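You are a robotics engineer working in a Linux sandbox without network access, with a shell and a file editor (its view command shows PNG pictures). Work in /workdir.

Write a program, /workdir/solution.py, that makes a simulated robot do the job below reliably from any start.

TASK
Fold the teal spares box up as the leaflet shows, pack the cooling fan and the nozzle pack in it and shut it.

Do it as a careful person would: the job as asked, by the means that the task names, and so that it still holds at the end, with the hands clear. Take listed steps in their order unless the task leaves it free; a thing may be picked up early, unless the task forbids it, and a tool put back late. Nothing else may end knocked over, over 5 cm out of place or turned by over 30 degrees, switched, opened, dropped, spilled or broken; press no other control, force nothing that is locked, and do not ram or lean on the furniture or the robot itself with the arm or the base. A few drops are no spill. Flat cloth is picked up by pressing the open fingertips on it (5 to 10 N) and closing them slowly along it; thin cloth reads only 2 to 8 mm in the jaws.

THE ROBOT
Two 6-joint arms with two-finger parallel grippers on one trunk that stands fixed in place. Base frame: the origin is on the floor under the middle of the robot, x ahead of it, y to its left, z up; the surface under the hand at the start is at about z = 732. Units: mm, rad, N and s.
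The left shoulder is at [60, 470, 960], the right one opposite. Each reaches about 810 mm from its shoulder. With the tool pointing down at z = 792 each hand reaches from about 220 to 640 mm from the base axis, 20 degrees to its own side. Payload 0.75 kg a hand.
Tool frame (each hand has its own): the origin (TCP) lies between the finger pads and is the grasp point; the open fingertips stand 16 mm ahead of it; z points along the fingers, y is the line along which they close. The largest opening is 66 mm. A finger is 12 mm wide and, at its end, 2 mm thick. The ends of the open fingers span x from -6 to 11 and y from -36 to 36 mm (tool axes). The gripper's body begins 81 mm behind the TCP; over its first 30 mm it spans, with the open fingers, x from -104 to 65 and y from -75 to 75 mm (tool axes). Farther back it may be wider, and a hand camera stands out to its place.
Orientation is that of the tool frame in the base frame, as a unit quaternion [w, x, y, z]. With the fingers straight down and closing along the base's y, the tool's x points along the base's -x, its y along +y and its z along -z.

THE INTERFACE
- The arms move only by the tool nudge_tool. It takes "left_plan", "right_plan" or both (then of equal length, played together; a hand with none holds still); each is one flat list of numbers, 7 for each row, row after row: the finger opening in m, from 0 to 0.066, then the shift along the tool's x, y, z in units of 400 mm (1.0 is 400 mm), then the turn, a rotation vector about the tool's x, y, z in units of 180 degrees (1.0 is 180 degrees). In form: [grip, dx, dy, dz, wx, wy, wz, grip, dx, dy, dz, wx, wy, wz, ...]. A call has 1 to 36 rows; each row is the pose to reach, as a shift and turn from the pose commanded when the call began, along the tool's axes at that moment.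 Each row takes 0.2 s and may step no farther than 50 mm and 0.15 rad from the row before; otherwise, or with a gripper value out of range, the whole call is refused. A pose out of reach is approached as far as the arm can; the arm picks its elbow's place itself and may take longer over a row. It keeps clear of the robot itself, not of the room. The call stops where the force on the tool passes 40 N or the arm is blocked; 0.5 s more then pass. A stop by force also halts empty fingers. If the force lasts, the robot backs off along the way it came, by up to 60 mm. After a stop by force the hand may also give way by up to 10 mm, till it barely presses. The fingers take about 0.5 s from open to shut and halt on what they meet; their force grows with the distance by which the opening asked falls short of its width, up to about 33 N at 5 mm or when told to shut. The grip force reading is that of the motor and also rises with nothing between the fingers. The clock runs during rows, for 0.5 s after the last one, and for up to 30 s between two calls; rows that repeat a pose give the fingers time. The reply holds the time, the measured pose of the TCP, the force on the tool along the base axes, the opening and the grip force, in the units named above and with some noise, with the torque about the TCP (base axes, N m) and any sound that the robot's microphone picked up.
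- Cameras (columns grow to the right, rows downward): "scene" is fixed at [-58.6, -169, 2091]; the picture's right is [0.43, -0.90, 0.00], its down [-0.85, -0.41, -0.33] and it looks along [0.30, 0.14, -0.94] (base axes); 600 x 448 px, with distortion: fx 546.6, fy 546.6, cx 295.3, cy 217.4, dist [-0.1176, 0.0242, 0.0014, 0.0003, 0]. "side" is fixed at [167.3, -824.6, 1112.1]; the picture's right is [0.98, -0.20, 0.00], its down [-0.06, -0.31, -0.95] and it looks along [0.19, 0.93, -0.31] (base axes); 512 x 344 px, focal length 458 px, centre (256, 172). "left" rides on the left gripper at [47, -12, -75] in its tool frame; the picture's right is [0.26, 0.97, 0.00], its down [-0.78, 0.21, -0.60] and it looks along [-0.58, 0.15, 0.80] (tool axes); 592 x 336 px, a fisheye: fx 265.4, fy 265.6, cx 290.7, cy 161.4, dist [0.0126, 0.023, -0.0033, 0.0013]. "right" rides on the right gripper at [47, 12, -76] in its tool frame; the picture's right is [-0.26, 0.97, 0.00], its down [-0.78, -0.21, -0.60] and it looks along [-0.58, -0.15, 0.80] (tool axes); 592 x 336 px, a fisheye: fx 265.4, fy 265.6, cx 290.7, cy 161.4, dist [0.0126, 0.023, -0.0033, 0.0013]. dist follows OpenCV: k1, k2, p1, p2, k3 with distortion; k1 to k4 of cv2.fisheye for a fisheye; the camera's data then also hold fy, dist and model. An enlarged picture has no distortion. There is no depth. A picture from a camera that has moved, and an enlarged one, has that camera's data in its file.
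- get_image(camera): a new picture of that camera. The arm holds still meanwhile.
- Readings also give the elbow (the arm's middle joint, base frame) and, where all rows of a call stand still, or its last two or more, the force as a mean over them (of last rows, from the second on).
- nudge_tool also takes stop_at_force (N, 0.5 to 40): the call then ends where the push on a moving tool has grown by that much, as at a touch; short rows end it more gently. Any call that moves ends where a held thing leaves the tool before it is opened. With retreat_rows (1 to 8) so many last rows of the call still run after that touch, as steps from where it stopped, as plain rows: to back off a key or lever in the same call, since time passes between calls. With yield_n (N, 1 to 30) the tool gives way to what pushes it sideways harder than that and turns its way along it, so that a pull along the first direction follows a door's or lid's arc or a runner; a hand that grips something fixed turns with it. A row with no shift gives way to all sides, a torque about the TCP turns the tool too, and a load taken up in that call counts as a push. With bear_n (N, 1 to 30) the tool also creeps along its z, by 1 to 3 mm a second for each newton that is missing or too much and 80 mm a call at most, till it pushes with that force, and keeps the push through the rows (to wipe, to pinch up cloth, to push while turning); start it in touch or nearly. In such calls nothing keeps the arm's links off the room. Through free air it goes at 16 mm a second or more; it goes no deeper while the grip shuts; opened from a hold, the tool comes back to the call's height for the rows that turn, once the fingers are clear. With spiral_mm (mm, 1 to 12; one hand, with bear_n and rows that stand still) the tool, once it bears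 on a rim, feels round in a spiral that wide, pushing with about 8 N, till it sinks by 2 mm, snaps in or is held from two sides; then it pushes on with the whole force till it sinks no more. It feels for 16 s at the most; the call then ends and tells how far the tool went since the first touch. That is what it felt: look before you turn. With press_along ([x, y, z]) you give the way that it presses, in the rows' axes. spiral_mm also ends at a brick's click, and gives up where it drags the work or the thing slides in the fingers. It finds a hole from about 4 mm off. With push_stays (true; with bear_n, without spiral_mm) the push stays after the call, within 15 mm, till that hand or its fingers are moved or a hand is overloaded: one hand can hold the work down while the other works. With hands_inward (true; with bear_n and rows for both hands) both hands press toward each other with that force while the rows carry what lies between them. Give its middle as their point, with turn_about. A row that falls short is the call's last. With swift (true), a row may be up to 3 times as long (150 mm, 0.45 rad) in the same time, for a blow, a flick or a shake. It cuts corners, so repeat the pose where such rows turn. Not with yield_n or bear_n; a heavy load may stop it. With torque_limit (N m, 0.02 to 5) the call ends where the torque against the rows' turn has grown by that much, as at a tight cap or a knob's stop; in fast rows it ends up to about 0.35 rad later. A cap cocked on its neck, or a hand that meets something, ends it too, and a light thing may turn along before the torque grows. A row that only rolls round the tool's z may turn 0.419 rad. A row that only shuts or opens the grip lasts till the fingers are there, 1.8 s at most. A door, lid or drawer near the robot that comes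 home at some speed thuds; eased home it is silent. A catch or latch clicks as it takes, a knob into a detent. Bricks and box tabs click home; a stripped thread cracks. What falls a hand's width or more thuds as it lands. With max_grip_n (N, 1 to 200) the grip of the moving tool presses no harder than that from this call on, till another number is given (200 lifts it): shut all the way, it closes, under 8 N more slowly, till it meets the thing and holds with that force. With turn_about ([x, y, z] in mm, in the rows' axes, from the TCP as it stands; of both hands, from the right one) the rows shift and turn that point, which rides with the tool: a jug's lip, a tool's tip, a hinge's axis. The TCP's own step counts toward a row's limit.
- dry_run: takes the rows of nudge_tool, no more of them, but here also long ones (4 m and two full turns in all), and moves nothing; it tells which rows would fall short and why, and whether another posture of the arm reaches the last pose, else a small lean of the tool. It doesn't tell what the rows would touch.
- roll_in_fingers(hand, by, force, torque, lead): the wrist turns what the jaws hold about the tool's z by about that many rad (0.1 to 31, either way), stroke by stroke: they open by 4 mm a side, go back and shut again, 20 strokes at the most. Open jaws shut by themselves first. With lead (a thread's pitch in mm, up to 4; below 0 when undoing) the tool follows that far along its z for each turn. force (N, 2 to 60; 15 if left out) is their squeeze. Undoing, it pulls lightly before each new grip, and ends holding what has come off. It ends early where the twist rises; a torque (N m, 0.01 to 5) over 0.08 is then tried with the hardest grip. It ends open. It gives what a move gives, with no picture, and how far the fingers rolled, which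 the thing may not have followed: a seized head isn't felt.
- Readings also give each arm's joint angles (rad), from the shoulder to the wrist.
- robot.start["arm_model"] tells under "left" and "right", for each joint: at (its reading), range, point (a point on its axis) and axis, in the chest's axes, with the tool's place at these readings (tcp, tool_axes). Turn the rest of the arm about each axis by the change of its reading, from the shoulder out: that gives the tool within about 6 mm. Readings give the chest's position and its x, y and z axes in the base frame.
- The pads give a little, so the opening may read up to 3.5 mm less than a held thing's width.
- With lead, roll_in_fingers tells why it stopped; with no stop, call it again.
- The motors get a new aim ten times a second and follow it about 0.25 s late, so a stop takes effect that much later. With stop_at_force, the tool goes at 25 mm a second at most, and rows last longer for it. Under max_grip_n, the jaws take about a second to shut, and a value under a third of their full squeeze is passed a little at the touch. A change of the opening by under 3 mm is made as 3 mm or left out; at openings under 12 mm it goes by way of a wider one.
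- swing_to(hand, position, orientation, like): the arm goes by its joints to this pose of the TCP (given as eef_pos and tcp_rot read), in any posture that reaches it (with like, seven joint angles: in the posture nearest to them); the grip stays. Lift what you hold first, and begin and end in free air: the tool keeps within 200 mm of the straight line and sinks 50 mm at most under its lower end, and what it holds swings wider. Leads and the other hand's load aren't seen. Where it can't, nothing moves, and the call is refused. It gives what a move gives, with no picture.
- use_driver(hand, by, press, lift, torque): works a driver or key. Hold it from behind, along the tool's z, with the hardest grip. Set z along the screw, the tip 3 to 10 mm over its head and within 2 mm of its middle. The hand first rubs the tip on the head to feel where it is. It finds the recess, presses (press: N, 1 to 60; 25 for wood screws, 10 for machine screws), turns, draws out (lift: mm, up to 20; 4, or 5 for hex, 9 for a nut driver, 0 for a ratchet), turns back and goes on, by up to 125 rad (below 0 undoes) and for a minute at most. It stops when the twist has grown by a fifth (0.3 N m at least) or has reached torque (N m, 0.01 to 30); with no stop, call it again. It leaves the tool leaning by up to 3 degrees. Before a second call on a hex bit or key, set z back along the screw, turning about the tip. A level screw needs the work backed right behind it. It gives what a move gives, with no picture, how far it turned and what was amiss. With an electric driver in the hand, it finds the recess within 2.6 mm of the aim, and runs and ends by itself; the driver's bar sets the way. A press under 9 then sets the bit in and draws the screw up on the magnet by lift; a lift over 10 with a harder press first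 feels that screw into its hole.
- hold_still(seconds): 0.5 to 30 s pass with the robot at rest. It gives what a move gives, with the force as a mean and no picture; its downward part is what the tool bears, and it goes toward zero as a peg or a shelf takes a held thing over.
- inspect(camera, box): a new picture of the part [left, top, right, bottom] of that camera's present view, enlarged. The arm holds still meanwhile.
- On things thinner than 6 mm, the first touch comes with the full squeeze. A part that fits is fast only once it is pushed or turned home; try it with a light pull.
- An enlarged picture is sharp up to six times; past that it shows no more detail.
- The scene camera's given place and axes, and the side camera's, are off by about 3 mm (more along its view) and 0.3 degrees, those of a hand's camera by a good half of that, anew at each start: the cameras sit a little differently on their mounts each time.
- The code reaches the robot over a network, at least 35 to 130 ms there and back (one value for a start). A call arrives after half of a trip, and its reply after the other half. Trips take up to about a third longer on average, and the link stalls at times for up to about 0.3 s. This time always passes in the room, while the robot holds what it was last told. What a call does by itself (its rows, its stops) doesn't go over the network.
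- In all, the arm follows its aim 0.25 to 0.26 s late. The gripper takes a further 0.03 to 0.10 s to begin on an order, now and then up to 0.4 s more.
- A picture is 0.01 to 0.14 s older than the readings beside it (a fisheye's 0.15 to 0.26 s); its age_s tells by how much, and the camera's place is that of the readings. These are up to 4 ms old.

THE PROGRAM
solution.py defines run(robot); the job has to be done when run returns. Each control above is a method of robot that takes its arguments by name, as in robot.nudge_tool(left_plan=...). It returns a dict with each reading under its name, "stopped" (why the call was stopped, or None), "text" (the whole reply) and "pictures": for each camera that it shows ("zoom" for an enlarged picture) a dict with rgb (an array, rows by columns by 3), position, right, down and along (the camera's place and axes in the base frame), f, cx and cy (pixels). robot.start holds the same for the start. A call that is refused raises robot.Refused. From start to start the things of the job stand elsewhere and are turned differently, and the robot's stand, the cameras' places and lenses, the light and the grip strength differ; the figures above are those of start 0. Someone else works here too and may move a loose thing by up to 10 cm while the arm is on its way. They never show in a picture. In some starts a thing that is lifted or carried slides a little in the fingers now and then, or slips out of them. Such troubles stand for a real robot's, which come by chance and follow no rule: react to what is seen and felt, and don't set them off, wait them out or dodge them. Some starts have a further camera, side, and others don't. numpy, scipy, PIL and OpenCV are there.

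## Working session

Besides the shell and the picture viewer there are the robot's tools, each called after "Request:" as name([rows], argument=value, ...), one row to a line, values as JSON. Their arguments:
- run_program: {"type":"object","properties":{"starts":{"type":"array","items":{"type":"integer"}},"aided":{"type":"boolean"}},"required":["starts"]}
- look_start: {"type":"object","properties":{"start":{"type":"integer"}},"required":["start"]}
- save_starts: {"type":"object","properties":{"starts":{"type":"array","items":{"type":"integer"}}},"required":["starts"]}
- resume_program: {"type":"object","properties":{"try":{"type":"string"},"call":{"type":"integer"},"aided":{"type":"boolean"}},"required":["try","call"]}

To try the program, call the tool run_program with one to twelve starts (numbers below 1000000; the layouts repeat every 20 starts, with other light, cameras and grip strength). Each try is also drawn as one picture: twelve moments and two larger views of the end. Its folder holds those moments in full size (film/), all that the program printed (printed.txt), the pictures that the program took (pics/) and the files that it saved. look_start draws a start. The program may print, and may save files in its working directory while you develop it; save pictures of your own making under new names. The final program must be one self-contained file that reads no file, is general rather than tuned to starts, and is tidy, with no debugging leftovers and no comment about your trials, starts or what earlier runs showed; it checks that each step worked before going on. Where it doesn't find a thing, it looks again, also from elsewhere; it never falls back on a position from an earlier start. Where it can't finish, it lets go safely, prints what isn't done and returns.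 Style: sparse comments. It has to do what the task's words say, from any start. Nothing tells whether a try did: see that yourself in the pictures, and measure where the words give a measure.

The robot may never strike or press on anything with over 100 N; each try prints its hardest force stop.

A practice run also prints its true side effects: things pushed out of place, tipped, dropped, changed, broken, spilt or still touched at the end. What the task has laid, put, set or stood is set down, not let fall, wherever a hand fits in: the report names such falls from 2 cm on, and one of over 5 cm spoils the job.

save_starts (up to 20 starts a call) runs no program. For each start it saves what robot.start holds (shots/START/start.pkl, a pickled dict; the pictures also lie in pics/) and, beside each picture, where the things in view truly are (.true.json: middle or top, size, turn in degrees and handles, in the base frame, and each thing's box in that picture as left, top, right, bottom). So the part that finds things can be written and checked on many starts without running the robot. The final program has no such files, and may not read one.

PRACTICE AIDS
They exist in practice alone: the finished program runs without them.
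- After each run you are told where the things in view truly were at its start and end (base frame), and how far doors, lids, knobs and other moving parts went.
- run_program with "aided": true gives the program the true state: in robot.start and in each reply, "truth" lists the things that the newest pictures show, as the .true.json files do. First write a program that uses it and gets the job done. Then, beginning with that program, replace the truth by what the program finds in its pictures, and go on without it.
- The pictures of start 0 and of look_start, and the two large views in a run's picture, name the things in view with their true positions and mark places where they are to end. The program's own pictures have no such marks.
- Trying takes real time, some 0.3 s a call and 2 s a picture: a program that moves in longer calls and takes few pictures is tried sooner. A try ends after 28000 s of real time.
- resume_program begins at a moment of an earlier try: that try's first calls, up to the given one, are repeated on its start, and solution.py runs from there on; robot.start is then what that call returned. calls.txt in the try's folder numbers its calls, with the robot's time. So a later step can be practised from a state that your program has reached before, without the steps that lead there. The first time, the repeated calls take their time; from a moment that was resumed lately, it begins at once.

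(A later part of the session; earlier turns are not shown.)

```bash
cd /workdir; cat fin/p1.py fin/p2.py
```

```text
"""Fold the teal spares box, pack the cooling fan and the nozzle pack in it, and shut it.

Lengths are in mm, forces in N, angles in degrees. The box's frame has u across the box, v toward
its lid and z up; it is mirrored where the lid lies to the left, and the arms then swap parts.
"""
import re
from contextlib import suppress
from functools import partial
from itertools import product
from operator import itemgetter

import cv2
import numpy as np
from scipy.optimize import least_squares
from scipy.spatial import cKDTree
from scipy.spatial.transform import Rotation

TABLE = 732.0
EYE = np.eye(3)
X, Y, Z = EYE


class Failed(Exception):
    """A move did not come off; its step may be tried again."""


class GaveUp(Exception):
    """The job cannot go on."""


# Geometry

def cs(angle):
    return np.cos(np.radians(angle)), np.sin(np.radians(angle))


def Rx(angle):
    c, s = cs(angle)
    return np.array([[1, 0, 0], [0, c, -s], [0, s, c]])


def Ry(angle):
    c, s = cs(angle)
    return np.array([[c, 0, s], [0, 1, 0], [-s, 0, c]])


def Rz(angle):
    c, s = cs(angle)
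    return np.array([[c, -s, 0], [s, c, 0], [0, 0, 1]])


def rot(vector):
    return Rotation.from_rotvec(np.radians(vector)).as_matrix()


def rotvec(R):
    return np.degrees(Rotation.from_matrix(R).as_rotvec())


def atan2(y, x):
    return np.degrees(np.arctan2(y, x))


def acos(x):
    return np.degrees(np.arccos(np.clip(x, -1, 1)))


def wrap(angle):
    return (angle + 180) % 360 - 180


def norm(vectors):
    return np.linalg.norm(vectors, axis=-1)


def unit(vectors):
    return vectors / (norm(vectors)[..., None] + 1e-9)


def block(xs, ys, zs):
    return np.array(list(product(xs, ys, zs)), float)


def aim(heading, pitch, roll=0):
    """Tool axes with the fingers pointing toward heading and down by pitch."""
    return Rz(heading) @ Ry(pitch) @ Rx(roll) @ Ry(90)


TIP = (2.5, 0, 16)
HEEL = (8.5, 0, 16)


class Pose:
    """The tool's own point at p, its axes R, its opening, and the force it is to exert."""

    def __init__(self, p, R, grip, force=(0, 0, 0), point=TIP):
        flip = np.array([1, np.sign(np.linalg.det(R)), 1])
        self.p, self.force = np.array(p, float), np.array(force, float)
        self.R, self.grip, self.point = R * flip, grip, flip * point
        self.tcp = self.p - self.R @ self.point

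    def but(self, shift=(0, 0, 0), grip=None, force=(0, 0, 0)):
        return Pose(self.p + shift, self.R, self.grip if grip is None else grip, force, self.point)

    def toward(self, other, share):
        def mix(a, b):
            return a + (b - a) * share
        return Pose(mix(self.p, other.p), self.R @ rot(rotvec(self.R.T @ other.R) * share),
                    mix(self.grip, other.grip), mix(self.force, other.force), mix(self.point, other.point))


class Frame:
    def __init__(self, origin, axes):
        self.origin, self.axes = np.array(origin, float), axes

    def at(self, points):
        return self.origin + np.asarray(points) @ self.axes.T

    def local(self, points):
        return (points - self.origin) @ self.axes

    def sub(self, origin=(0, 0, 0), axes=EYE):
        return Frame(self.at(origin), self.axes @ axes)

    def about(self, centre, axes):
        return self.sub(centre, axes).sub(-np.array(centre))

    def pose(self, p, R, grip, force=(0, 0, 0), point=TIP):
        return Pose(self.at(p), self.axes @ R, grip, self.axes @ force, point)


# The arms

UPPER, UPPER_BEND, FOREARM, WRIST = 305.85, 11.227, 300.0, 199.7
LIMITS = np.array([[-175, -104, 2, -175, -105, -175], [175, 70, 178, 175, 126, 175]])
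FRICTION = np.array([0.13, 1.2, 0.36, 0.1, 0.12, 0.2])
STIFFNESS = np.array([2970, 7330, 4010, 436, 908, 175])  # N mm per degree
PLATE_FRONT, PLATE_TOP = 178, 833
HAND_PARTS = [block((-25, 25), (-75, 75), (-81, -104)),
              block((20, 65), (-25, 25), (-74, -105)),
              block((-108, -25), (-24, 24), (-98, -140)),
              block((-32, 32), (-32, 32), (-104, -225))]


def fingers(opening):
    inner = opening / 2
    finger = np.r_[block((-3, 8), (inner, inner + 3), (16,)), block((-24, 26), (inner, inner + 26), (-45, -81))]
    return [finger, finger * (1, -1, 1)]


def hand_gap(pose, points):
    """The least distance from the hand to any of the points."""
    local, half = Frame(pose.tcp, pose.R).local(points), pose.grip / 2
    parts = HAND_PARTS + [block((-12, 14), (-half - 13, half + 13), (16, -15)),
                          block((-24, 26), (-half - 26, half + 26), (-15, -81))]
    return min(norm(local - local.clip(part.min(0), part.max(0))).min(initial=np.inf) for part in parts)


class Arm:
    def __init__(self, name, reply):
        self.name = name
        self.sign = -1 if name == 'left' else 1
        self.shoulder = np.array([60.0, -470 * self.sign, 960])
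        self.offsets, self.mount, self.heading, self.lift = np.zeros((4, 6))
        self.read(reply)
        self.order = self.read_p, self.read_R
        self.settle(66)

    def read(self, reply):
        if self.name + '_eef_pos' in reply:
            self.read_q = np.degrees(reply[self.name + '_joint angles'])[[0, 1, 3, 4, 5, 6]]
            self.read_p = np.array(reply[self.name + '_eef_pos'])
            self.read_R = Rotation.from_quat(np.roll(reply[self.name + '_tcp_rot'], -1)).as_matrix()
            self.width = reply[self.name + '_width']

    @property
    def q(self):
        return self.read_q + self.offsets

    @property
    def tip(self):
        return Frame(*self.tool(self.q)).at(TIP)

    @property
    def miss(self):
        return Frame(*self.tool(self.q)).at(self.goal.point) - self.goal.p

    def trim(self):
        """Allow from now on for what the last move, through free air, fell short by."""
        self.lift = self.lift + self.goal_q - self.q

    def settle(self, grip):
        """Take the measured pose as the one that the next move starts from."""
        self.goal_q, self.goal = self.q, Pose(self.tip, self.tool(self.q)[1], grip)

    def links(self, q):
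        base = Rz(self.sign * q[0])
        elbow = self.shoulder + base @ Ry(q[1] + UPPER_BEND) @ Z * UPPER
        forearm = base @ Ry(q[1] + q[2] - 90)
        wrist = elbow + forearm[:, 0] * FOREARM
        R = forearm @ Rx(self.sign * q[3]) @ Ry(q[4]) @ Rx(self.sign * q[5]) @ Ry(90)
        return base, elbow, forearm, wrist, R

    def tool(self, q):
        *_, wrist, R = self.links(q)
        return wrist + R[:, 2] * WRIST, R

    def spare_reach(self, pose):
        return UPPER + FOREARM - norm(pose.tcp - pose.R[:, 2] * WRIST - self.shoulder)

    def in_reach(self, pose):
        """The pose, drawn toward the shoulder if it lies beyond full stretch."""
        return pose.but(unit(self.shoulder - pose.tcp + pose.R[:, 2] * WRIST) * max(3 - self.spare_reach(pose), 0))

    def solve(self, pose):
        w = pose.tcp - pose.R[:, 2] * WRIST - self.shoulder
        span, heading = norm(w), atan2(w[1], w[0])
        q1 = acos(w[2] / span) - acos((UPPER**2 + span**2 - FOREARM**2) / (2 * UPPER * span)) - UPPER_BEND
        q2 = 180 - acos((UPPER**2 + FOREARM**2 - span**2) / (2 * UPPER * FOREARM)) + UPPER_BEND
        M = (Rz(heading) @ Ry(q1 + q2 - 90)).T @ pose.R @ Ry(-90)
        return np.array([self.sign * heading, q1, q2, self.sign * atan2(M[1, 0], -M[2, 0]),
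                         acos(M[0, 0]), self.sign * atan2(M[0, 1], M[0, 2])])

    def joint_room(self, q):
        return min((q - self.offsets - LIMITS[0]).min(), (LIMITS[1] - q + self.offsets).min())

    def sag(self, q):
        """How far the joints sink under the arm's own weight."""
        base, elbow, _, wrist, R = self.links(q)
        mass = np.array([0.8, 1.1, 1.1])
        out = np.array([self.shoulder + (elbow - self.shoulder) * 0.68, elbow + (wrist - elbow) * 0.55,
                        wrist + R[:, 2] * 80]) @ base[:, 0]
        return np.array([0, 1.324e-3 * mass @ (out - self.shoulder @ base[:, 0]),
                         0.687e-3 * mass[1:] @ (out[1:] - elbow @ base[:, 0]), 0, 0, 0])

    def give(self, q, pose):
        """How far the joints must be asked beyond q to exert the pose's force."""
        base, elbow, forearm, wrist, R = self.links(q)
        axes = [self.sign * Z, base[:, 1], base[:, 1], self.sign * forearm[:, 0],
                (forearm @ Rx(self.sign * q[3]))[:, 1], self.sign * R[:, 2]]
        levers = pose.p - np.array([self.shoulder, self.shoulder, elbow, wrist, wrist, wrist])
        return np.cross(axes, levers) @ pose.force / STIFFNESS

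    def ease(self, path):
        """How far a path keeps from full stretch, a straight wrist, the joints' ends and the robot's plate."""
        poses = path[:1] + [a.toward(b, share) for a, b in zip(path, path[1:])
                            for share in ((0.25, 0.5, 0.75, 1) if np.abs(a.R - b.R).max() > 0.2 else (1,))]
        angles = [self.solve(pose) for pose in poses]
        least = -50 if np.any(np.abs(np.diff(angles, axis=0)) > 180) else 5
        for pose, q in zip(poses, angles):
            hand = Frame(pose.tcp, pose.R).at(np.vstack(HAND_PARTS))
            plate = np.maximum(hand[:, 0] - PLATE_FRONT, hand[:, 2] - PLATE_TOP).min()
            least = min(least, self.spare_reach(pose) / 2 - 6, q[4] - 14, self.joint_room(q) - 4, plate / 2 - 9)
        return least

    def choose(self, path, *options):
        """The easiest of the paths that the options give; each option's first value is preferred."""
        def merit(choice):
            return self.ease(path(*choice)) - 0.04 * sum(abs(c - o[0]) for c, o in zip(choice, options))
        return max(product(*options), key=merit)

    def solids(self):
        base, elbow, forearm, wrist, R = self.links(self.q)
        upper = Frame(self.shoulder, base @ Ry(self.q[1] + UPPER_BEND))
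        return [Frame(*self.tool(self.q)).at(part) for part in fingers(self.width) + HAND_PARTS] + [
            Frame(elbow, forearm).at(block((-30, FOREARM + 25), (-36, 36), (-30, 30))),
            upper.at(block((-60, 40), (-45, 45), (-40, UPPER + 30)))]


class Rig:
    """Plays paths of poses, allowing for the joints' offsets, sag, friction and give."""

    def __init__(self, robot):
        self.robot = robot
        self.arms = [Arm(name, robot.start) for name in ('left', 'right')]
        self.clicks = 0

    def call(self, control, **arguments):
        try:
            reply = getattr(self.robot, control)(**arguments)
        except self.robot.Refused as refusal:
            raise Failed(f'{control} was refused: {refusal}') from None
        for arm in self.arms:
            arm.read(reply)
        self.clicks += ' '.join(re.findall(r'heard:.*', reply['text'])).count('click')
        return reply

    def wait(self, seconds):
        self.call('hold_still', seconds=seconds)

    def swing(self, arm, pose):
        q = arm.solve(pose) - arm.offsets
        p, R = arm.tool(q)
        self.call('swing_to', hand=arm.name, position=p.tolist(), like=np.radians(np.insert(q, 2, 0)).tolist(),
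                  orientation=np.roll(Rotation.from_matrix(R).as_quat(), 1).tolist())
        arm.settle(arm.goal.grip)
        arm.order, arm.lift = (p, R), np.zeros(6)

    @staticmethod
    def sample(paths, speed, turn, hold):
        """Each arm's poses, one for every row."""
        count = max(map(len, paths.values()))
        paths = {arm: [arm.goal, *path] + [path[-1]] * (count - len(path)) for arm, path in paths.items()}
        times = [max(max(norm(b.tcp - a.tcp + (b.R - a.R) @ TIP) / speed, norm(rotvec(a.R.T @ b.R)) / turn,
                         abs(b.grip - a.grip) / 100, norm(b.force - a.force) / 25, 1e-3)
                     for a, b in (path[k:k + 2] for path in paths.values())) for k in range(count)]
        ends = np.r_[0, np.cumsum(times)]
        rows = int(np.ceil(ends[-1] / 0.2))
        places = np.interp(np.arange(1, rows + hold + 1) / rows * ends[-1], ends, range(count + 1))
        legs = np.minimum(places.astype(int), count - 1)
        return {arm: [path[k].toward(path[k + 1], place - k) for k, place in zip(legs, places)]
                for arm, path in paths.items()}

    @staticmethod
    def trace(arm, poses):
        """For each pose: itself, its joint angles, the joints' way of travel and the angles to ask for."""
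        heading, last, steps = arm.heading, arm.q + arm.give(arm.goal_q, arm.goal), []
        for pose in poses:
            q = arm.solve(pose)
            if arm.spare_reach(pose) < 0.5 or arm.joint_room(q) < 1:
                raise Failed(f'the {arm.name} hand cannot reach {pose.p.round()}')
            wanted = q + arm.give(q, pose)
            moving = np.abs(wanted - last) > 0.07
            heading, last = np.where(moving, np.sign(wanted - last), heading), np.where(moving, wanted, last)
            steps.append((pose, q, heading, wanted - arm.offsets - arm.sag(q) + FRICTION * heading))
        return steps

    @staticmethod
    def rows(traces, first):
        """As many rows as one call takes, from a step on, and the step that each row belongs to."""
        rows, last, owners = {arm: [] for arm in traces}, {arm: arm.order for arm in traces}, []
        for k in range(first, min(map(len, traces.values()))):
            ends = {arm: arm.tool(steps[k][3] + arm.lift) for arm, steps in traces.items()}
            moves = {arm: (p - last[arm][0], rotvec(last[arm][1].T @ R)) for arm, (p, R) in ends.items()}
            parts = 1 + int(max(max(norm(shift) / 48, norm(turn) / 8.3) for shift, turn in moves.values()))
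            if owners and len(owners) + parts > 36:
                break
            for (arm, (shift, turn)), share in product(moves.items(), np.arange(1, parts + 1) / parts):
                (p, R), origin = last[arm], Frame(*arm.order)
                rows[arm] += [np.clip(traces[arm][k][0].grip, 0, 66) / 1000, *origin.local(p + shift * share) / 400,
                              *rotvec(origin.axes.T @ R @ rot(turn * share)) / 180]
            last, owners = ends, owners + [k] * parts
        return rows, last, owners

    def plan(self, paths, speed=100, turn=30, hold=1):
        return {arm: self.trace(arm, poses) for arm, poses in self.sample(paths, speed, turn, hold).items()}

    def move(self, paths, speed=100, turn=30, hold=1, **options):
        traces = self.plan(paths, speed, turn, hold)
        count, done = min(map(len, traces.values())), 0
        for _ in range(count + 3):
            rows, orders, owners = self.rows(traces, done)
            plans = {arm.name + '_plan': [float(x) for x in row] for arm, row in rows.items()}
            reply = self.call('nudge_tool', **plans, **options)
            for arm, steps in traces.items():
                arm.order, (arm.goal, arm.goal_q, arm.heading, _) = orders[arm], steps[owners[-1]]
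            done, stop = owners[-1] + 1, reply['stopped']
            if stop:
                # After a stop the motors hold the measured pose and bear the arms' weight by themselves.
                for arm in self.arms:
                    arm.order, arm.lift = (arm.read_p, arm.read_R), arm.sag(arm.q)
< truncated lines 362-410 >
...r': (f'{end} side', (0, -68.3), mirrored(EAR, su, -1)) for su, end in ENDS.items()},
    **{f'{end} back ear': (f'{end} side', (0, 68.3), mirrored(EAR, su)) for su, end in ENDS.items()},
    **{f'{end} wing': ('lid', (su * 82, 0), mirrored(WING, su)) for su, end in ENDS.items()}}
NAMES = list(PANELS)
HALF_CARD = 1.5


def panel_frames(angles):
    frames = {'base': Frame((0, 0, HALF_CARD), EYE)}
    for name, angle in zip(NAMES[1:], angles):
        parent, (u, v), _ = PANELS[name]
        frames[name] = frames[parent].about((u, v, 0), Rx(angle * np.sign(v)) if v else Ry(-angle * np.sign(u)))
    return frames


def card_model():
    """The panels as slabs (planes, and which of them are teal), and points along their edges."""
    planes, teal = np.tile([0, 0, 1, -HALF_CARD], (len(NAMES), 9, 1)), np.ones((len(NAMES), 9), bool)
    edges = []
    for i, name in enumerate(NAMES):
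        outline = np.array([(u, v, 0) for u, v in PANELS[name][2]])
        creases = [np.array([*crease, 0]) for other, (parent, crease, _) in PANELS.items()
                   if parent and name in (other, parent)]
        planes[i, 0, 2] = -1
        for k, (a, b) in enumerate(zip(outline, np.roll(outline, -1, 0))):
            along = unit(b - a)
            out = np.cross(along, Z) * np.sign(np.cross(along, Z) @ (a - outline.mean(0)))
            planes[i, k + 2] = [*out, -out @ a]
            teal[i, k + 2] = any(max(abs((end - c) @ unit(c)) for end in (a, b)) < 1 for c in creases)
            edges += [(i, *(a + along * s + Z * face), *along)
                      for s in np.arange(2.5, norm(b - a) - 2, 4.5) for face in (HALF_CARD, -HALF_CARD)]
    edges = np.array(edges)
    return planes, teal, edges[:, 0].astype(int), edges[:, 1:4], edges[:, 4:]


PLANES, PLANE_IS_TEAL, EDGE_PANEL, EDGE_POINT, EDGE_ALONG = card_model()


class Box:
    """A state of the box: x, y and heading in the job's own coordinates, then the creases' angles."""

    def __init__(self, state, mirror):
        self.state, self.mirror = np.array(state, float), mirror
        self.place = self.state[:3]
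        self.frame = Frame((state[0], mirror * state[1], TABLE), np.diag([1, mirror, 1]) @ Rz(state[2]))
        frames = panel_frames(self.state[3:]).values()
        self.origins = self.frame.at([frame.origin for frame in frames])
        self.axes = self.frame.axes @ np.array([frame.axes for frame in frames])

    def __getitem__(self, name):
        return self.state[2 + NAMES.index(name)]

    def moved(self, place):
        return Box([*place, *self.state[3:]], self.mirror)

    def bent(self, angles):
        return Box([*self.place, *(angles.get(name, self[name]) for name in NAMES[1:])], self.mirror)

    def outlines(self):
        return [Frame(origin, axes).at([(u, v, 0) for u, v in outline])
                for origin, axes, (_, _, outline) in zip(self.origins, self.axes, PANELS.values())]

    def edge_points(self, which=slice(None), ahead=0):
        panel, points = EDGE_PANEL[which], EDGE_POINT[which] + ahead * EDGE_ALONG[which]
        return self.origins[panel] + np.einsum('nij,nj->ni', self.axes[panel], points)

    def shows_teal(self, eye, targets):
        """Whether each ray from the eye meets a teal face first."""
        normals = np.einsum('pij,pkj->pki', self.axes, PLANES[..., :3])
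        gaps = np.einsum('pki,pi->pk', normals, self.origins - eye) - PLANES[..., 3]
        rates = (unit(targets - eye) @ normals.reshape(-1, 3).T).reshape(-1, *gaps.shape) + 1e-9
        depths = gaps / rates
        entries = np.where(rates < 0, depths, 0)
        entry = entries.max(2)
        entry[entry > np.where(rates > 0, depths, np.inf).min(2)] = np.inf
        rays, first = np.arange(len(targets)), entry.argmin(1)
        return np.isfinite(entry[rays, first]) & PLANE_IS_TEAL[first, entries[rays, first].argmax(1)]


# Seeing

TABLE_MAP = (170, -620), (820, 680)


def tealness(rgb):
    return (rgb[..., 1] - rgb[..., 0]) / (rgb.mean(-1) + 12)


class View:
    """A picture, moved by a correction of its camera's place, with what the arms hide blanked out."""

    def __init__(self, picture, correction, hidden=()):
        self.picture = picture
        self.eye = correction.at(picture['position'])
        self.axes = np.array([picture[axis] for axis in ('right', 'down', 'along')]) @ correction.axes.T
        self.rgb = cv2.GaussianBlur(picture['rgb'].astype(np.float32), (0, 0), 0.7)
        mask = np.zeros(self.rgb.shape[:2], np.uint8)
        for solid in hidden:
            if picture.get('model') == 'fisheye' or norm(unit(solid - self.eye) - self.axes[2]).min() < 0.8:
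                cv2.fillConvexPoly(mask, cv2.convexHull(self.project(solid).clip(-9999, 9999).astype(np.int32)), 1)
        self.rgb[cv2.dilate(mask, np.ones((7, 7), np.uint8)) > 0] = np.nan

    def correction(self, slip):
        """The camera's slip (a shift, then a turn about itself) as a motion of the whole frame."""
        return Frame(slip[:3], EYE).about(self.eye, rot(slip[3:]))

    def project(self, points, slip=None):
        if slip is not None:
            points = self.correction(slip).local(points)
        x, y, z = np.moveaxis((points - self.eye) @ self.axes.T, -1, 0)
        lens, k = self.picture, self.picture.get('dist')
        if lens.get('model') == 'fisheye':
            radius = np.hypot(x, y) + 1e-9
            angle = np.arctan2(radius, z)
            scale = angle * np.polyval([*k[3::-1], 1], angle**2) / radius
            a, b = x * scale, y * scale
        else:
            a, b = x / z, y / z
            if k is not None:
                r2 = np.minimum(a * a + b * b, 1.5)
                scale = np.polyval([k[4], k[1], k[0], 1], r2)
                a, b = (a * scale + 2 * k[2] * a * b + k[3] * (r2 + 2 * a * a),
                        b * scale + 2 * k[3] * a * b + k[2] * (r2 + 2 * b * b))
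        return np.stack([lens['cx'] + lens['f'] * a, lens['cy'] + lens.get('fy', lens['f']) * b], -1)

    def colours(self, pixels):
        pixels = pixels.astype(np.float32)
        return cv2.remap(self.rgb, pixels[..., 0], pixels[..., 1], cv2.INTER_LINEAR, borderValue=(np.nan,) * 3)

    def from_above(self, low, high, cell, height=0):
        """A map of a level plane: each cell's place and colour."""
        x, y = np.meshgrid(np.arange(low[0], high[0], cell), np.arange(low[1], high[1], cell))
        places = np.dstack([x, y, np.full(x.shape, TABLE + height)])
        return places[..., :2], self.colours(self.project(places))


def match_edges(view, box, reach, slip=None):
    """The teal borders that the box should show, and where within reach (pixels) the picture has them."""
    which = np.arange(len(EDGE_PANEL))
    eye = view.eye if slip is None else view.eye + slip[:3]
    points = box.edge_points(which)
    along = box.edge_points(which, 1) - points
    across = np.cross(unit(points - eye), along)
    keep = (norm(across) > 0.35) & np.isfinite(view.colours(view.project(points, slip)[None])[0, :, 0])
    across = unit(across) * norm(points - eye)[:, None] / view.picture['f']
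    teal = np.zeros((4, len(which)), bool)
    teal[:, keep] = [box.shows_teal(eye, (points + k * across)[keep]) for k in (-2, -0.3, 0.3, 2)]
    keep &= (teal[0] == teal[1]) & (teal[1] != teal[2]) & (teal[2] == teal[3])
    if not keep.any():
        return which[keep], np.zeros((0, 2)), np.zeros((0, 2)), keep[keep]
    which, points, along = which[keep], points[keep], along[keep]
    pixels = view.project(points, slip)
    normals = unit(view.project(points + along, slip) - pixels)[:, ::-1] * (1, -1)
    outward = view.project(points + (across * np.where(teal[0], 1, -1)[:, None])[keep], slip) - pixels
    normals *= np.sign((normals * outward).sum(1))[:, None]
    steps = np.arange(-reach - 3, reach + 3.1, 0.5)
    rgb = view.colours(pixels[:, None] + normals[:, None] * steps[:, None])
    level = np.clip((tealness(rgb) - 0.08) / 0.3, 0, 1)
    drop = np.nan_to_num(level[:, 2:-10] - level[:, 10:-2])
    best = np.argmax(drop * (1 - 0.3 * np.abs(steps[6:-6]) / reach), 1)
    rows, near = np.arange(len(best))[:, None], best[:, None] + np.arange(12)
    slope = np.nan_to_num(np.diff(rgb[..., 0] - rgb[..., 1]))[rows, near].clip(1e-3) ** 2
    offsets = (slope * (steps[near] + 0.25)).sum(1) / slope.sum(1)
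    return which, pixels + normals * offsets[:, None], normals, drop[rows[:, 0], best] > 0.55


def fit(view, box, prior, spread, reaches):
    """Fit the box's state and the camera's slip to a picture, each as far as its spread lets it."""
    values, free, split = np.r_[box.state, np.zeros(6)], spread > 0, len(box.state)

    def errors(x, sample):
        values[free] = x
        pixels = view.project(Box(values[:split], box.mirror).edge_points(which[sample]), values[split:])
        return ((pixels - targets[sample]) * normals[sample]).sum(1)

    def cost(x, noise):
        e = errors(x, found) / noise
        return np.r_[np.sign(e) * np.sqrt(np.log1p(e * e)), (x - prior[free]) / spread[free]]

    for reach in reaches:
        which, targets, normals, found = match_edges(view, Box(values[:split], box.mirror), reach, values[split:])
        if found.sum() < 12:
            return box, np.zeros(6), 0.0
        best = least_squares(cost, values[free], args=(max(reach / 4, 1),), x_scale='jac', max_nfev=15).x
        close = np.abs(errors(best, found)) < 1.5
    return Box(values[:split], box.mirror), values[split:], close.sum() / (len(found) + 20)


def scan(view, box, name):
    """The box with one crease at the angle that agrees best with the picture, or in doubt as expected."""
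    def agreement(candidate):
        found = match_edges(view, candidate, 3)[3]
        return found.sum() - 0.45 * len(found) + (4 if 'ear' in name else 11) * (abs(candidate[name] - box[name]) < 12)

    angles = np.arange(0, 95, 1.2) if name in ('back wall', 'lid') else range(0, 112, 4)
    return max((box.bent({name: angle}) for angle in angles), key=agreement)


def search(view, shapes, span, turns, cell=4):
    """The shape of the box, its place within span and its turn, whose outline covers the most teal."""
    half, origin = 330 // cell, shapes[0].frame.origin
    reach = span + half * cell
    places, rgb = view.from_above(origin - reach, origin + reach + 1, cell)
    evidence = np.nan_to_num(np.clip((tealness(rgb) - 0.23) / 0.15, -1, 1))
    results = []
    for box, turn in product(shapes, turns):
        stamp = np.zeros((2 * half + 1,) * 2, np.uint8)
        for corners in box.moved(box.place + (0, 0, turn)).outlines():
            shadow = view.eye + (corners - view.eye) * (view.eye[2] - TABLE) / (view.eye[2] - corners[:, 2:])
            cv2.fillConvexPoly(stamp, (((shadow - origin)[:, :2] / cell + half) * 16).astype(np.int32), 1, shift=4)
        _, score, _, (i, j) = cv2.minMaxLoc(cv2.matchTemplate(evidence, stamp.astype(np.float32), cv2.TM_CCORR))
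        x, y = places[j + half, i + half]
        results.append((score, box.moved((x, box.mirror * y, box.place[2] + turn))))
    return max(results, key=itemgetter(0))[1]


def stands_out(feature, size, cell, eye):
    """For each cell of a map: by how much a block there outdoes all four rims, and at which heading.

    The map lies at half the block's height; eye is the camera's place from the map's middle.
    """
    layers = np.dstack([np.nan_to_num(feature), np.isfinite(feature)]).astype(np.float32)
    half = int((np.hypot(*size[:2]) / 2 + 18) / cell)
    grid = np.dstack(np.meshgrid(*[np.arange(-half, half + 1) * cell] * 2))
    levels = np.array([grid + (eye[:2] - grid) * z / eye[2] for z in np.linspace(-0.5, 0.5, 7) * size[2]])
    headings = np.arange(0, 90 if size[0] == size[1] else 180, 2 * cell)

    def mean(mask):
        total, share = cv2.split(cv2.filter2D(layers, -1, mask / mask.sum(), borderType=cv2.BORDER_CONSTANT))
        return np.where(share > 0.5, total / (share + 1e-6), np.nan)

    scores = []
    for heading in headings:
        local = levels @ Rz(heading)[:2, :2]
        beyond = np.abs(local) - np.array(size[:2]) / 2
        distance = beyond.max(-1).min(0)
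        rim = (distance > cell / 2) & (distance < 3 * cell + 1)
        rims = [mean(rim & (beyond[3].argmax(-1) == k) & (local[3, ..., k] * side > 0))
                for k in (0, 1) for side in (1, -1)]
        band = mean((distance < 0) & (distance > -3 * cell - 1))
        scores.append(np.nan_to_num(band - 0.8 * np.max(rims, 0) - 0.2 * np.median(rims, 0), nan=-1))
    return np.max(scores, 0), headings[np.argmax(scores, 0)]


def blackness(rgb):
    return -np.log(rgb.max(-1) + 10) - 1.5 * np.clip(np.ptp(rgb, axis=-1) / (rgb.mean(-1) + 12), 0.1, 0.35)


def yellowness(rgb):
    """Yellow counts, and so does the white that glare makes of it."""
    yellow, blue = rgb[..., :2].min(-1), rgb[..., 2]
    glare = 3 * np.log(rgb[..., 1].clip(190) + 10)
    return np.log((yellow - blue / 2).clip(40) + 30) + ((yellow - blue) / (rgb.mean(-1) + 12)).clip(0) + glare


class Thing:
    def __init__(self, name, size, feature, least_contrast):
        self.name, self.size, self.feature, self.least_contrast = name, size, feature, least_contrast
        self.place, self.heading, self.ground = None, 0, None

    def candidates(self, view, low=TABLE_MAP[0], high=TABLE_MAP[1], cell=3):
        """The contrast, place and heading of the likeliest spots on its ground, best first."""
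        places, rgb = view.from_above(low, high, cell, self.size[2] / 2)
        middle = np.array([*places.mean((0, 1)), TABLE + self.size[2] / 2])
        score, headings = stands_out(self.feature(rgb), self.size, cell, view.eye - middle)
        score[self.ground.query(places)[0] > 32] = -1
        for _ in range(4):
            best = np.unravel_index(score.argmax(), score.shape)
            yield score[best], np.array([*places[best], TABLE]), headings[best]
            score[norm(places - places[best]) < 40] = -1

    def find(self, view, near, span=75):
        contrast, place, heading = next(self.candidates(view, near - span, near + span, 1.5))
        if contrast > self.least_contrast:
            self.place, self.heading = place, heading
        return contrast > self.least_contrast


def table_top(view, box):
    """A map's cells, and among them the even surface round the box and what the picture does not show."""
    places, rgb = view.from_above(*TABLE_MAP, 2.5)
    shade = cv2.GaussianBlur(np.log(np.nan_to_num(rgb, nan=1e3) + 10), (0, 0), 1.2)
    even = (np.hypot(*np.gradient(shade, axis=(0, 1))).max(-1) < 0.022) & (tealness(rgb) < 0.15)
    labels = cv2.connectedComponents(even.astype(np.uint8), connectivity=4)[1]
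    close = norm(places - box.frame.at((0, 60, 0))[:2]) < 290
    warm = rgb[..., 1] > np.maximum(0.8 * rgb[..., 0], rgb[..., 2])
    counts = np.bincount(labels[even & close & warm], minlength=2)
    return places, np.isin(labels, np.flatnonzero(counts > max(0.15 * counts.max(), 1))), np.isnan(rgb[..., 0])
```

```bash
cd /workdir; sed -n 355,385p fin/p1.py; sed -n 1,28p fin/p2.py; cat fin/p3.py
```

```text
            for arm, steps in traces.items():
                arm.order, (arm.goal, arm.goal_q, arm.heading, _) = orders[arm], steps[owners[-1]]
            done, stop = owners[-1] + 1, reply['stopped']
            if stop:
                # After a stop the motors hold the measured pose and bear the arms' weight by themselves.
                for arm in self.arms:
                    arm.order, arm.lift = (arm.read_p, arm.read_R), arm.sag(arm.q)
                row = re.search(r'row (\d+).*left the tool', stop)
                if not row:
                    self.abort(stop)
                done = min(owners[min(int(row[1]), len(owners)) - 1] + 1, count - 1)
                for arm in self.arms:
                    traces.setdefault(arm, self.trace(arm, [arm.goal]) * count)
            elif 'out of reach' in reply['text']:
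                for arm in traces:
                    if f'{arm.name} hand out of reach' in reply['text']:
                        arm.order = arm.tool(arm.read_q - arm.sag(arm.q) + arm.lift)
                self.abort('a pose was out of reach')
            if done == count:
                return
        self.abort('a move kept stopping')

    def abort(self, why):
        for arm in self.arms:
            arm.settle(arm.goal.grip)
        raise Failed(why)

    def go(self, arm, *path, **options):
        self.move({arm: path}, **options)


# The box

def both_halves(half):
    return half + [(-u, v) for u, v in reversed(half)]


def mirrored(outline, su, sv=1):
    return [(su * u, sv * v) for u, v in outline]


SIDE = [(86.5, -68.8), (139.4, -68.8), (139.4, 68.8), (86.5, 68.8)]
EAR = [(90, 68.3), (137.8, 68.3), (137.8, 108.3), (128.2, 128.1), (90, 128.1)]
WING = [(82, 131.2), (90.9, 133), (100.2, 138.6), (109.2, 149), (126.5, 180.3), (126.5, 233.3), (82, 250.5)]
ENDS, WALLS = {1: 'near', -1: 'far'}, {1: 'back', -1: 'front'}
# Each panel's parent, the (u, v) that leads square onto its crease, and its outline in the flat blank.
PANELS = {
    'base': (None, None, both_halves([(86.5, -71.6), (86.5, 71.6)])),
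    'front wall': ('base', (0, -71.6), both_halves([(88, -124.6), (86.5, -71.6)])),
    'wall top': ('front wall', (0, -124.6), both_halves([(84, -131.3), (84, -124.6)])),
    'inner wall': ('wall top', (0, -131.3), both_halves([(80.7, -182.7), (83.8, -131.3)])),
    'back wall': ('base', (0, 71.6), both_halves([(86.5, 71.6), (86.5, 124.6)])),
    'lid': ('back wall', (0, 124.6), both_halves([(82.6, 124.6), (82.6, 257.6)])),
    'flap': ('lid', (0, 257.6), both_halves([(77, 257.6), (65.3, 302)])),
    **{f'{end} side': ('base', (su * 86.5, 0), mirrored(SIDE, su)) for su, end in ENDS.items()},
    **{f'{end} front ear': (f'{end} side', (0, -68.3), mirrored(EAR, su, -1)) for su, end in ENDS.items()},
    **{f'{end} back ear': (f'{end} side', (0, 68.3), mirrored(EAR, su)) for su, end in ENDS.items()},
    **{f'{end} wing': ('lid', (su * 82, 0), mirrored(WING, su)) for su, end in ENDS.items()}}
NAMES = list(PANELS)
# The job

# Where the box lies best (x, y, heading) for each stage of the work.
FOR_SIDES, FOR_FRONT, FOR_LOCK, FOR_LID = STOPS = np.array([(408, 22, 160), (412, 22, 169), (405, -10, 172),
                                                            (410, -5, 184)])
MIDDLE = np.array([400, 0, TABLE])
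SURVEY = [((-30, -60, 130), 50, 75, 0), ((-20, -90, 100), 50, 80, 70), ((20, 40, 110), 55, 55, 40),
          ((10, -30, 80), 85, 55, -20), ((-40, -60, 100), 55, 80, -70), ((40, -60, 100), 25, 55, -40)]
CAMERA_SPREAD = np.array([3.5, 3.5, 5, 0.35, 0.35, 0.35])


def true_hand(arm, reading, offsets, mount):
    q, p, R = reading
    (p0, R0), (p1, R1) = arm.tool(q), arm.tool(q + offsets)
    return Frame(p + p1 - p0, R1 @ R0.T @ R).sub(mount[:3], rot(mount[3:]))


class Shot:
    """A picture from a hand's camera with that arm's readings."""

    def __init__(self, rig, arm):
        self.picture = rig.call('get_image', camera=arm.name)['pictures'][arm.name]
        self.arm, self.reading, self.width = arm, (arm.read_q, arm.read_p, arm.read_R), arm.width

    def hand(self):
        return true_hand(self.arm, self.reading, self.arm.offsets, self.arm.mount)

    def view(self):
        hand, (_, p, R) = self.hand(), self.reading
        return View(self.picture, hand.sub(axes=R.T).sub(-p), [hand.at(f) for f in fingers(self.width)])


def camera_shift(shots):
    """How far a hand's camera is off its given place, from the fingertips' corners in its pictures."""
    view, hand = View(shots[0].picture, Frame((0, 0, 0), EYE)), Frame(*shots[0].reading[1:])
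    shade = np.log(np.max([shot.picture['rgb'] for shot in shots], (0, 3)) + np.float32(10))
    tips, seen = block((8,), (-33, 33), (16,)), []
    for tip in tips:
        corner, *sides = view.project(hand.at(tip + [(0, 0, 0), (-5, 0, 0), (1.5, 2 * np.sign(tip[1]), -5)]))
        x, y = corner.round().astype(int) - 22
        patch = shade[y:y + 45, x:x + 45]
        patch = np.clip(patch - np.percentile(patch, 5), 0, 0.9).astype(np.float32)
        dark = np.argwhere(patch < 0.45)[:, ::-1]
        point = dark[(dark @ unit(corner - sides).sum(0)).argmax()].clip(1, 43)
        seen.append(cv2.cornerSubPix(patch, np.float32([[point]]), (5, 5), (1, 1), (3, 30, 0.01))[0, 0] + (x, y))
    best = least_squares(lambda shift: (view.project(hand.at(tips - shift)) - seen).ravel(), np.zeros(3))
    return best.x if norm(best.fun) < 2.5 and norm(best.x) < 12 else None


class Bench:
    """The arms, the cameras and what is known of the box and the things."""

    def __init__(self, robot):
        self.rig = Rig(robot)
        self.go, self.move, self.wait = self.rig.go, self.rig.move, self.rig.wait
        self.scene = robot.start['pictures']['scene']
        self.correction = Frame((0, 0, 0), EYE)
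        self.box, self.loose, self.parked = None, set(), {}
        self.front_arm, self.lid_arm = self.rig.arms

    def clear(self, *arms):
        """Let go, back out and swing the hands over the robot's own plate, out of the camera's way."""
        for arm in arms or self.rig.arms:
            if self.parked.get(arm) is arm.order:
                continue
            if arm.tip[2] < TABLE + 190:
                loose = arm.goal.but(grip=min(arm.width + 16, 66) if arm.goal.grip < arm.width - 1 else None)
                out = loose.but(-45 * loose.R[:, 2])
                up = out.but(Z * max(TABLE + 190 - out.p[2], 0))
                self.go(arm, *map(arm.in_reach, (loose, loose, out, up)), speed=130, max_grip_n=200)
            self.rig.swing(arm, Pose((70, -220 * arm.sign, 950), aim(88 * arm.sign, 85), arm.goal.grip))
            self.parked[arm] = arm.order

    def approach(self, arm, pose, hold=1):
        """Come down to a pose from high above it."""
        high = arm.in_reach(pose.but(Z * max(TABLE + 190 - pose.p[2], 0)))
        self.go(arm, high, pose, speed=180, turn=45, hold=hold)

    def overview(self, points=None, margin=20):
        """A picture from the scene camera, enlarged on the points if any are given."""
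        if points is None:
            picture = self.rig.call('get_image', camera='scene')['pictures']['scene']
        else:
            spread = (points[:, None] + block(*[(-margin, margin)] * 2, (0,))).reshape(-1, 3)
            pixels = View(self.scene, self.correction).project(spread)
            whole, low, high = np.array(self.scene['rgb'].shape[1::-1]), pixels.min(0), pixels.max(0)
            size = np.clip(((high - low) / whole).max(), 1 / 6, 1) * whole
            corner = np.clip((low + high - size) / 2, 0, whole - size)
            picture = self.rig.call('inspect', camera='scene', box=[int(x) for x in (*corner, *corner + size)])
            picture = picture['pictures']['zoom']
        return View(picture, self.correction, [solid for arm in self.rig.arms for solid in arm.solids()])

    def refine(self, view, box, unknown):
        spread = np.r_[20, 20, 8, [4 * (name in self.loose) for name in NAMES[1:]], np.zeros(6)]
        if unknown:
            box = fit(view, box, np.r_[box.state, np.zeros(6)], spread, (18, 9, 4))[0]
            for name in unknown:
                box = scan(view, box, name)
        box, _, support = fit(view, box, np.r_[box.state, np.zeros(6)], spread, (6, 3) if unknown else (18, 9, 4))
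        return support, box

    def look(self, *unknown, elsewhere=None):
        """Measure the box anew, the creases named at any angle; returns how far it has shifted."""
        before = self.box
        self.loose.update(unknown)
        support, box = self.refine(self.overview(np.vstack(before.outlines())), before, unknown)
        if support < 0.6:
            grid = product(range(0, 91, 15), repeat=len(unknown)) if support < 0.42 else ()
            shapes = [before, *(before.bent(dict(zip(unknown, angles))) for angles in grid)]
            other = search(elsewhere or self.overview(), shapes, 150, range(-45, 46, 3))
            other = self.refine(self.overview(np.vstack(other.outlines())), other, unknown)
            support, box = max((support, box), other, key=itemgetter(0))
        if support < 0.3:
            raise Failed('the box cannot be made out')
        self.box = box
        return norm(box.edge_points() - box.moved(before.place).edge_points()).max()

    def views(self):
        """Pictures of the whole table: from the scene camera, then from the hands held over it."""
        self.clear()
        yield self.overview()
        for arm, pitch in product(self.rig.arms, (76, 64, 88, 52)):
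            self.go(arm, Pose((270, -280 * arm.sign, 1020), aim(0, pitch), 66), speed=180, turn=45, hold=3)
            view = Shot(self.rig, arm).view()
            self.clear()
            yield view

    def take_stock(self, *unknown):
        """Measure the box with the hands clear of it."""
        for _ in range(2):
            with suppress(Failed):
                self.clear()
                return self.look(*unknown)
        for view in self.views():
            with suppress(Failed):
                return self.look(*unknown, elsewhere=view)
        raise GaveUp('the box cannot be made out')

    def find_blank(self):
        flat = Box(np.r_[450, 50, np.zeros(len(NAMES))], 1)
        for view in self.views():
            box = search(view, [flat], 280, range(0, 360, 3))
            x, y, heading = box.place
            if abs(wrap(heading)) < 90:
                box = Box(np.r_[x, -y, wrap(-heading) + 180, box.state[3:]], -1)
            close = self.overview(np.vstack(box.outlines()))
            spread = np.r_[50, 50, 20, np.zeros(len(NAMES) - 1), CAMERA_SPREAD]
            box, slip, support = fit(close, box, np.r_[box.state, np.zeros(6)], spread, (14, 7, 3, 3))
            if support > 0.5:
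                self.box, self.correction = box, close.correction(slip)
                self.front_arm, self.lid_arm = self.rig.arms[::box.mirror]
                return
        raise GaveUp('the flat box was not found')

    def survey(self, arm):
        """Pictures of the blank from several poses of one hand, each with the blank's place at the time."""
        for _ in range(3):
            shots = []
            for offset, heading, pitch, roll in SURVEY:
                self.go(arm, Pose(MIDDLE + offset * np.array([1, arm.sign, 1]),
                                  aim(heading * arm.sign, pitch, roll * arm.sign), 66), speed=180, turn=40, hold=3)
                shots.append((Shot(self.rig, arm), self.box))
            self.clear()
            if self.look() < 2:
                return shots
        raise GaveUp('the box does not lie still')

    def calibrate(self):
        """Find the joints' offsets and the cameras' errors that make all pictures of the blank agree."""
        shots = [shot for arm in self.rig.arms for shot in self.survey(arm)]
        spread = np.r_[np.tile(np.repeat([3, 3, 2, 0.25], 3), 2), 5, 5, 0.3]
        prior = np.zeros(len(spread))
        for first, arm in zip((6, 18), self.rig.arms):
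            shift = camera_shift([shot for shot, _ in shots if shot.arm is arm])
            if shift is not None:
                prior[first:first + 3], spread[first:first + 3] = shift, 0.4
        values, seen = prior, {}

        def drift(x):
            return Frame((x[24], x[25], 0), EYE).about(MIDDLE, Rz(x[26]))

        def errors(x):
            parts, world = [(x - prior) / spread], drift(x)
            for shot, hand in seen.items():
                own = x[:24].reshape(2, 2, 6)[self.rig.arms.index(shot.arm)]
                model = true_hand(shot.arm, shot.reading, *own)
                parts += [(model.origin - world.at(hand.origin)) / 0.8,
                          rotvec(model.axes @ (world.axes @ hand.axes).T) / 0.27]
            return np.concatenate(parts)

        for shot, box in shots * 2:
            view = shot.view()
            reaches = (10, 5, 3) if shot in seen else (40, 30, 20, 12, 6, 3)
            slack = np.r_[np.zeros(len(box.state)), 20, 20, 20, 5, 5, 5]
            _, slip, support = fit(view, box, np.r_[box.state, np.zeros(6)], slack, reaches)
            if support > 0.55:
                hand = shot.hand()
                seen[shot] = view.correction(slip).sub(hand.origin, hand.axes)
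                values = least_squares(errors, values, x_scale=spread, loss='soft_l1', f_scale=2, max_nfev=8).x
                for arm, own in zip(self.rig.arms, values[:24].reshape(2, 2, 6)):
                    arm.offsets, arm.mount = own
        if min(sum(shot.arm is arm for shot in seen) for arm in self.rig.arms) < 3:
            raise GaveUp('the hands could not be measured against the blank')
        for arm in self.rig.arms:
            arm.settle(66)
        self.correction = drift(values).sub(self.correction.origin, self.correction.axes)
        self.look()

    def confirm(self, slack=15):
        if self.look() > slack:
            raise Failed('the box was moved')

    def press(self, arm, spot, headings, pitches, force, grip=60, above=70, turn=0):
        """Hold the box down with two fingertips at a spot of its own frame, turned by turn."""
        def path(heading, pitch):
            touch = self.box.frame.sub(Z / 2, Rz(turn)).pose(spot, aim(heading, pitch), grip, point=HEEL)
            return [touch.but(Z * above), touch.but(Z * 12), touch, touch, touch.but(force=-Z * force)]
        choice = arm.choose(path, headings, pitches)
        self.go(arm, path(*choice)[0], speed=180, turn=45)
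        self.confirm()
        self.go(arm, *path(*choice), speed=60)
        self.look()

    def take_card(self, arm, low=0.8, high=7):
        self.go(arm, arm.goal.but(grip=0), hold=4)
        if not low < arm.width < high:
            raise Failed('the card is not in the grip')

    def drag(self, goal):
        """Slide the blank over the table under the fingertips of both hands."""
        spots = {self.front_arm: (-80, (125, 110, 140, 95)), self.lid_arm: (160, (-100, -85, -115, -70))}
        frames = [self.box.moved(place).frame for place in np.linspace(self.box.place, goal, 5)]
        paths = {}
        for arm, (v, headings) in spots.items():
            def path(heading, pitch):
                return [frame.pose((0, v, 3.5), aim(heading, pitch), 20, point=HEEL) for frame in frames]
            paths[arm] = path(*arm.choose(path, headings, (60, 50, 42, 70, 80)))
        self.move({arm: [path[0].but(Z * 80)] for arm, path in paths.items()}, speed=180, turn=45)
        if self.look() > 8:
            return
        self.move({arm: [path[0].but(Z * 12), path[0], path[0], path[0].but(force=-Z * 7)]
                   for arm, path in paths.items()}, speed=60)
        self.move({arm: [pose.but(force=3 * unit(path[-1].p - path[0].p) - Z * 7) for pose in path]
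                   for arm, path in paths.items()}, speed=60, turn=20, hold=2)
        self.move({arm: [arm.goal.but(force=-Z * 5), arm.goal.but()] for arm in paths})

    def haul(self, goal):
        """Slide the box over the table by one of its sides."""
        frames = [self.box.moved(place).frame for place in np.linspace(self.box.place, goal, 5)]

        def path(arm, su, pitch):
            R = aim(90 if arm is self.front_arm else -90, pitch)
            along = [frame.pose((su * 86.5, 0, 30), R, 0) for frame in frames]
            return [along[0].but(Z * 70, 40), along[0].but(grip=40), *along, along[-1].but(Z * 70, 30)]

        def merit(choice):
            arm, _, pitch = choice
            return arm.ease(path(*choice)) - abs(pitch - 80) / 10

        choice = max(product((self.front_arm, self.lid_arm), (1, -1), (88, 80, 72, 64)), key=merit)
        arm, (hover, take, *along, leave) = choice[0], path(*choice)
        self.approach(arm, hover)
        if self.look() > 8:
            return
        self.go(arm, take, speed=80)
        self.take_card(arm)
        self.go(arm, *(pose.but(force=-Z * 2) for pose in along), speed=70, turn=20, hold=2)
        self.go(arm, along[-1].but(grip=30), leave)

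    def bring(self, goal, slack=9):
        """See that the box lies within slack (mm at its walls) of the goal."""
        target = self.box.place
        for _ in range(7):
            way, lag = goal - self.box.place, np.clip(target - self.box.place, -4, 4)
            if norm(way * (1, 1, 2.5)) < slack:
                return
            target = self.box.place + way * min(1, 55 / max(abs(way[2]), 1)) + lag * (lag * way > 0)
            slide = self.haul if self.box['front wall'] > 20 else self.drag
            slide(target)
            self.clear()
            self.look()
        if norm((goal - self.box.place) * (1, 1, 2.5)) > 2 * slack:
            raise Failed('the box could not be slid into place')
```

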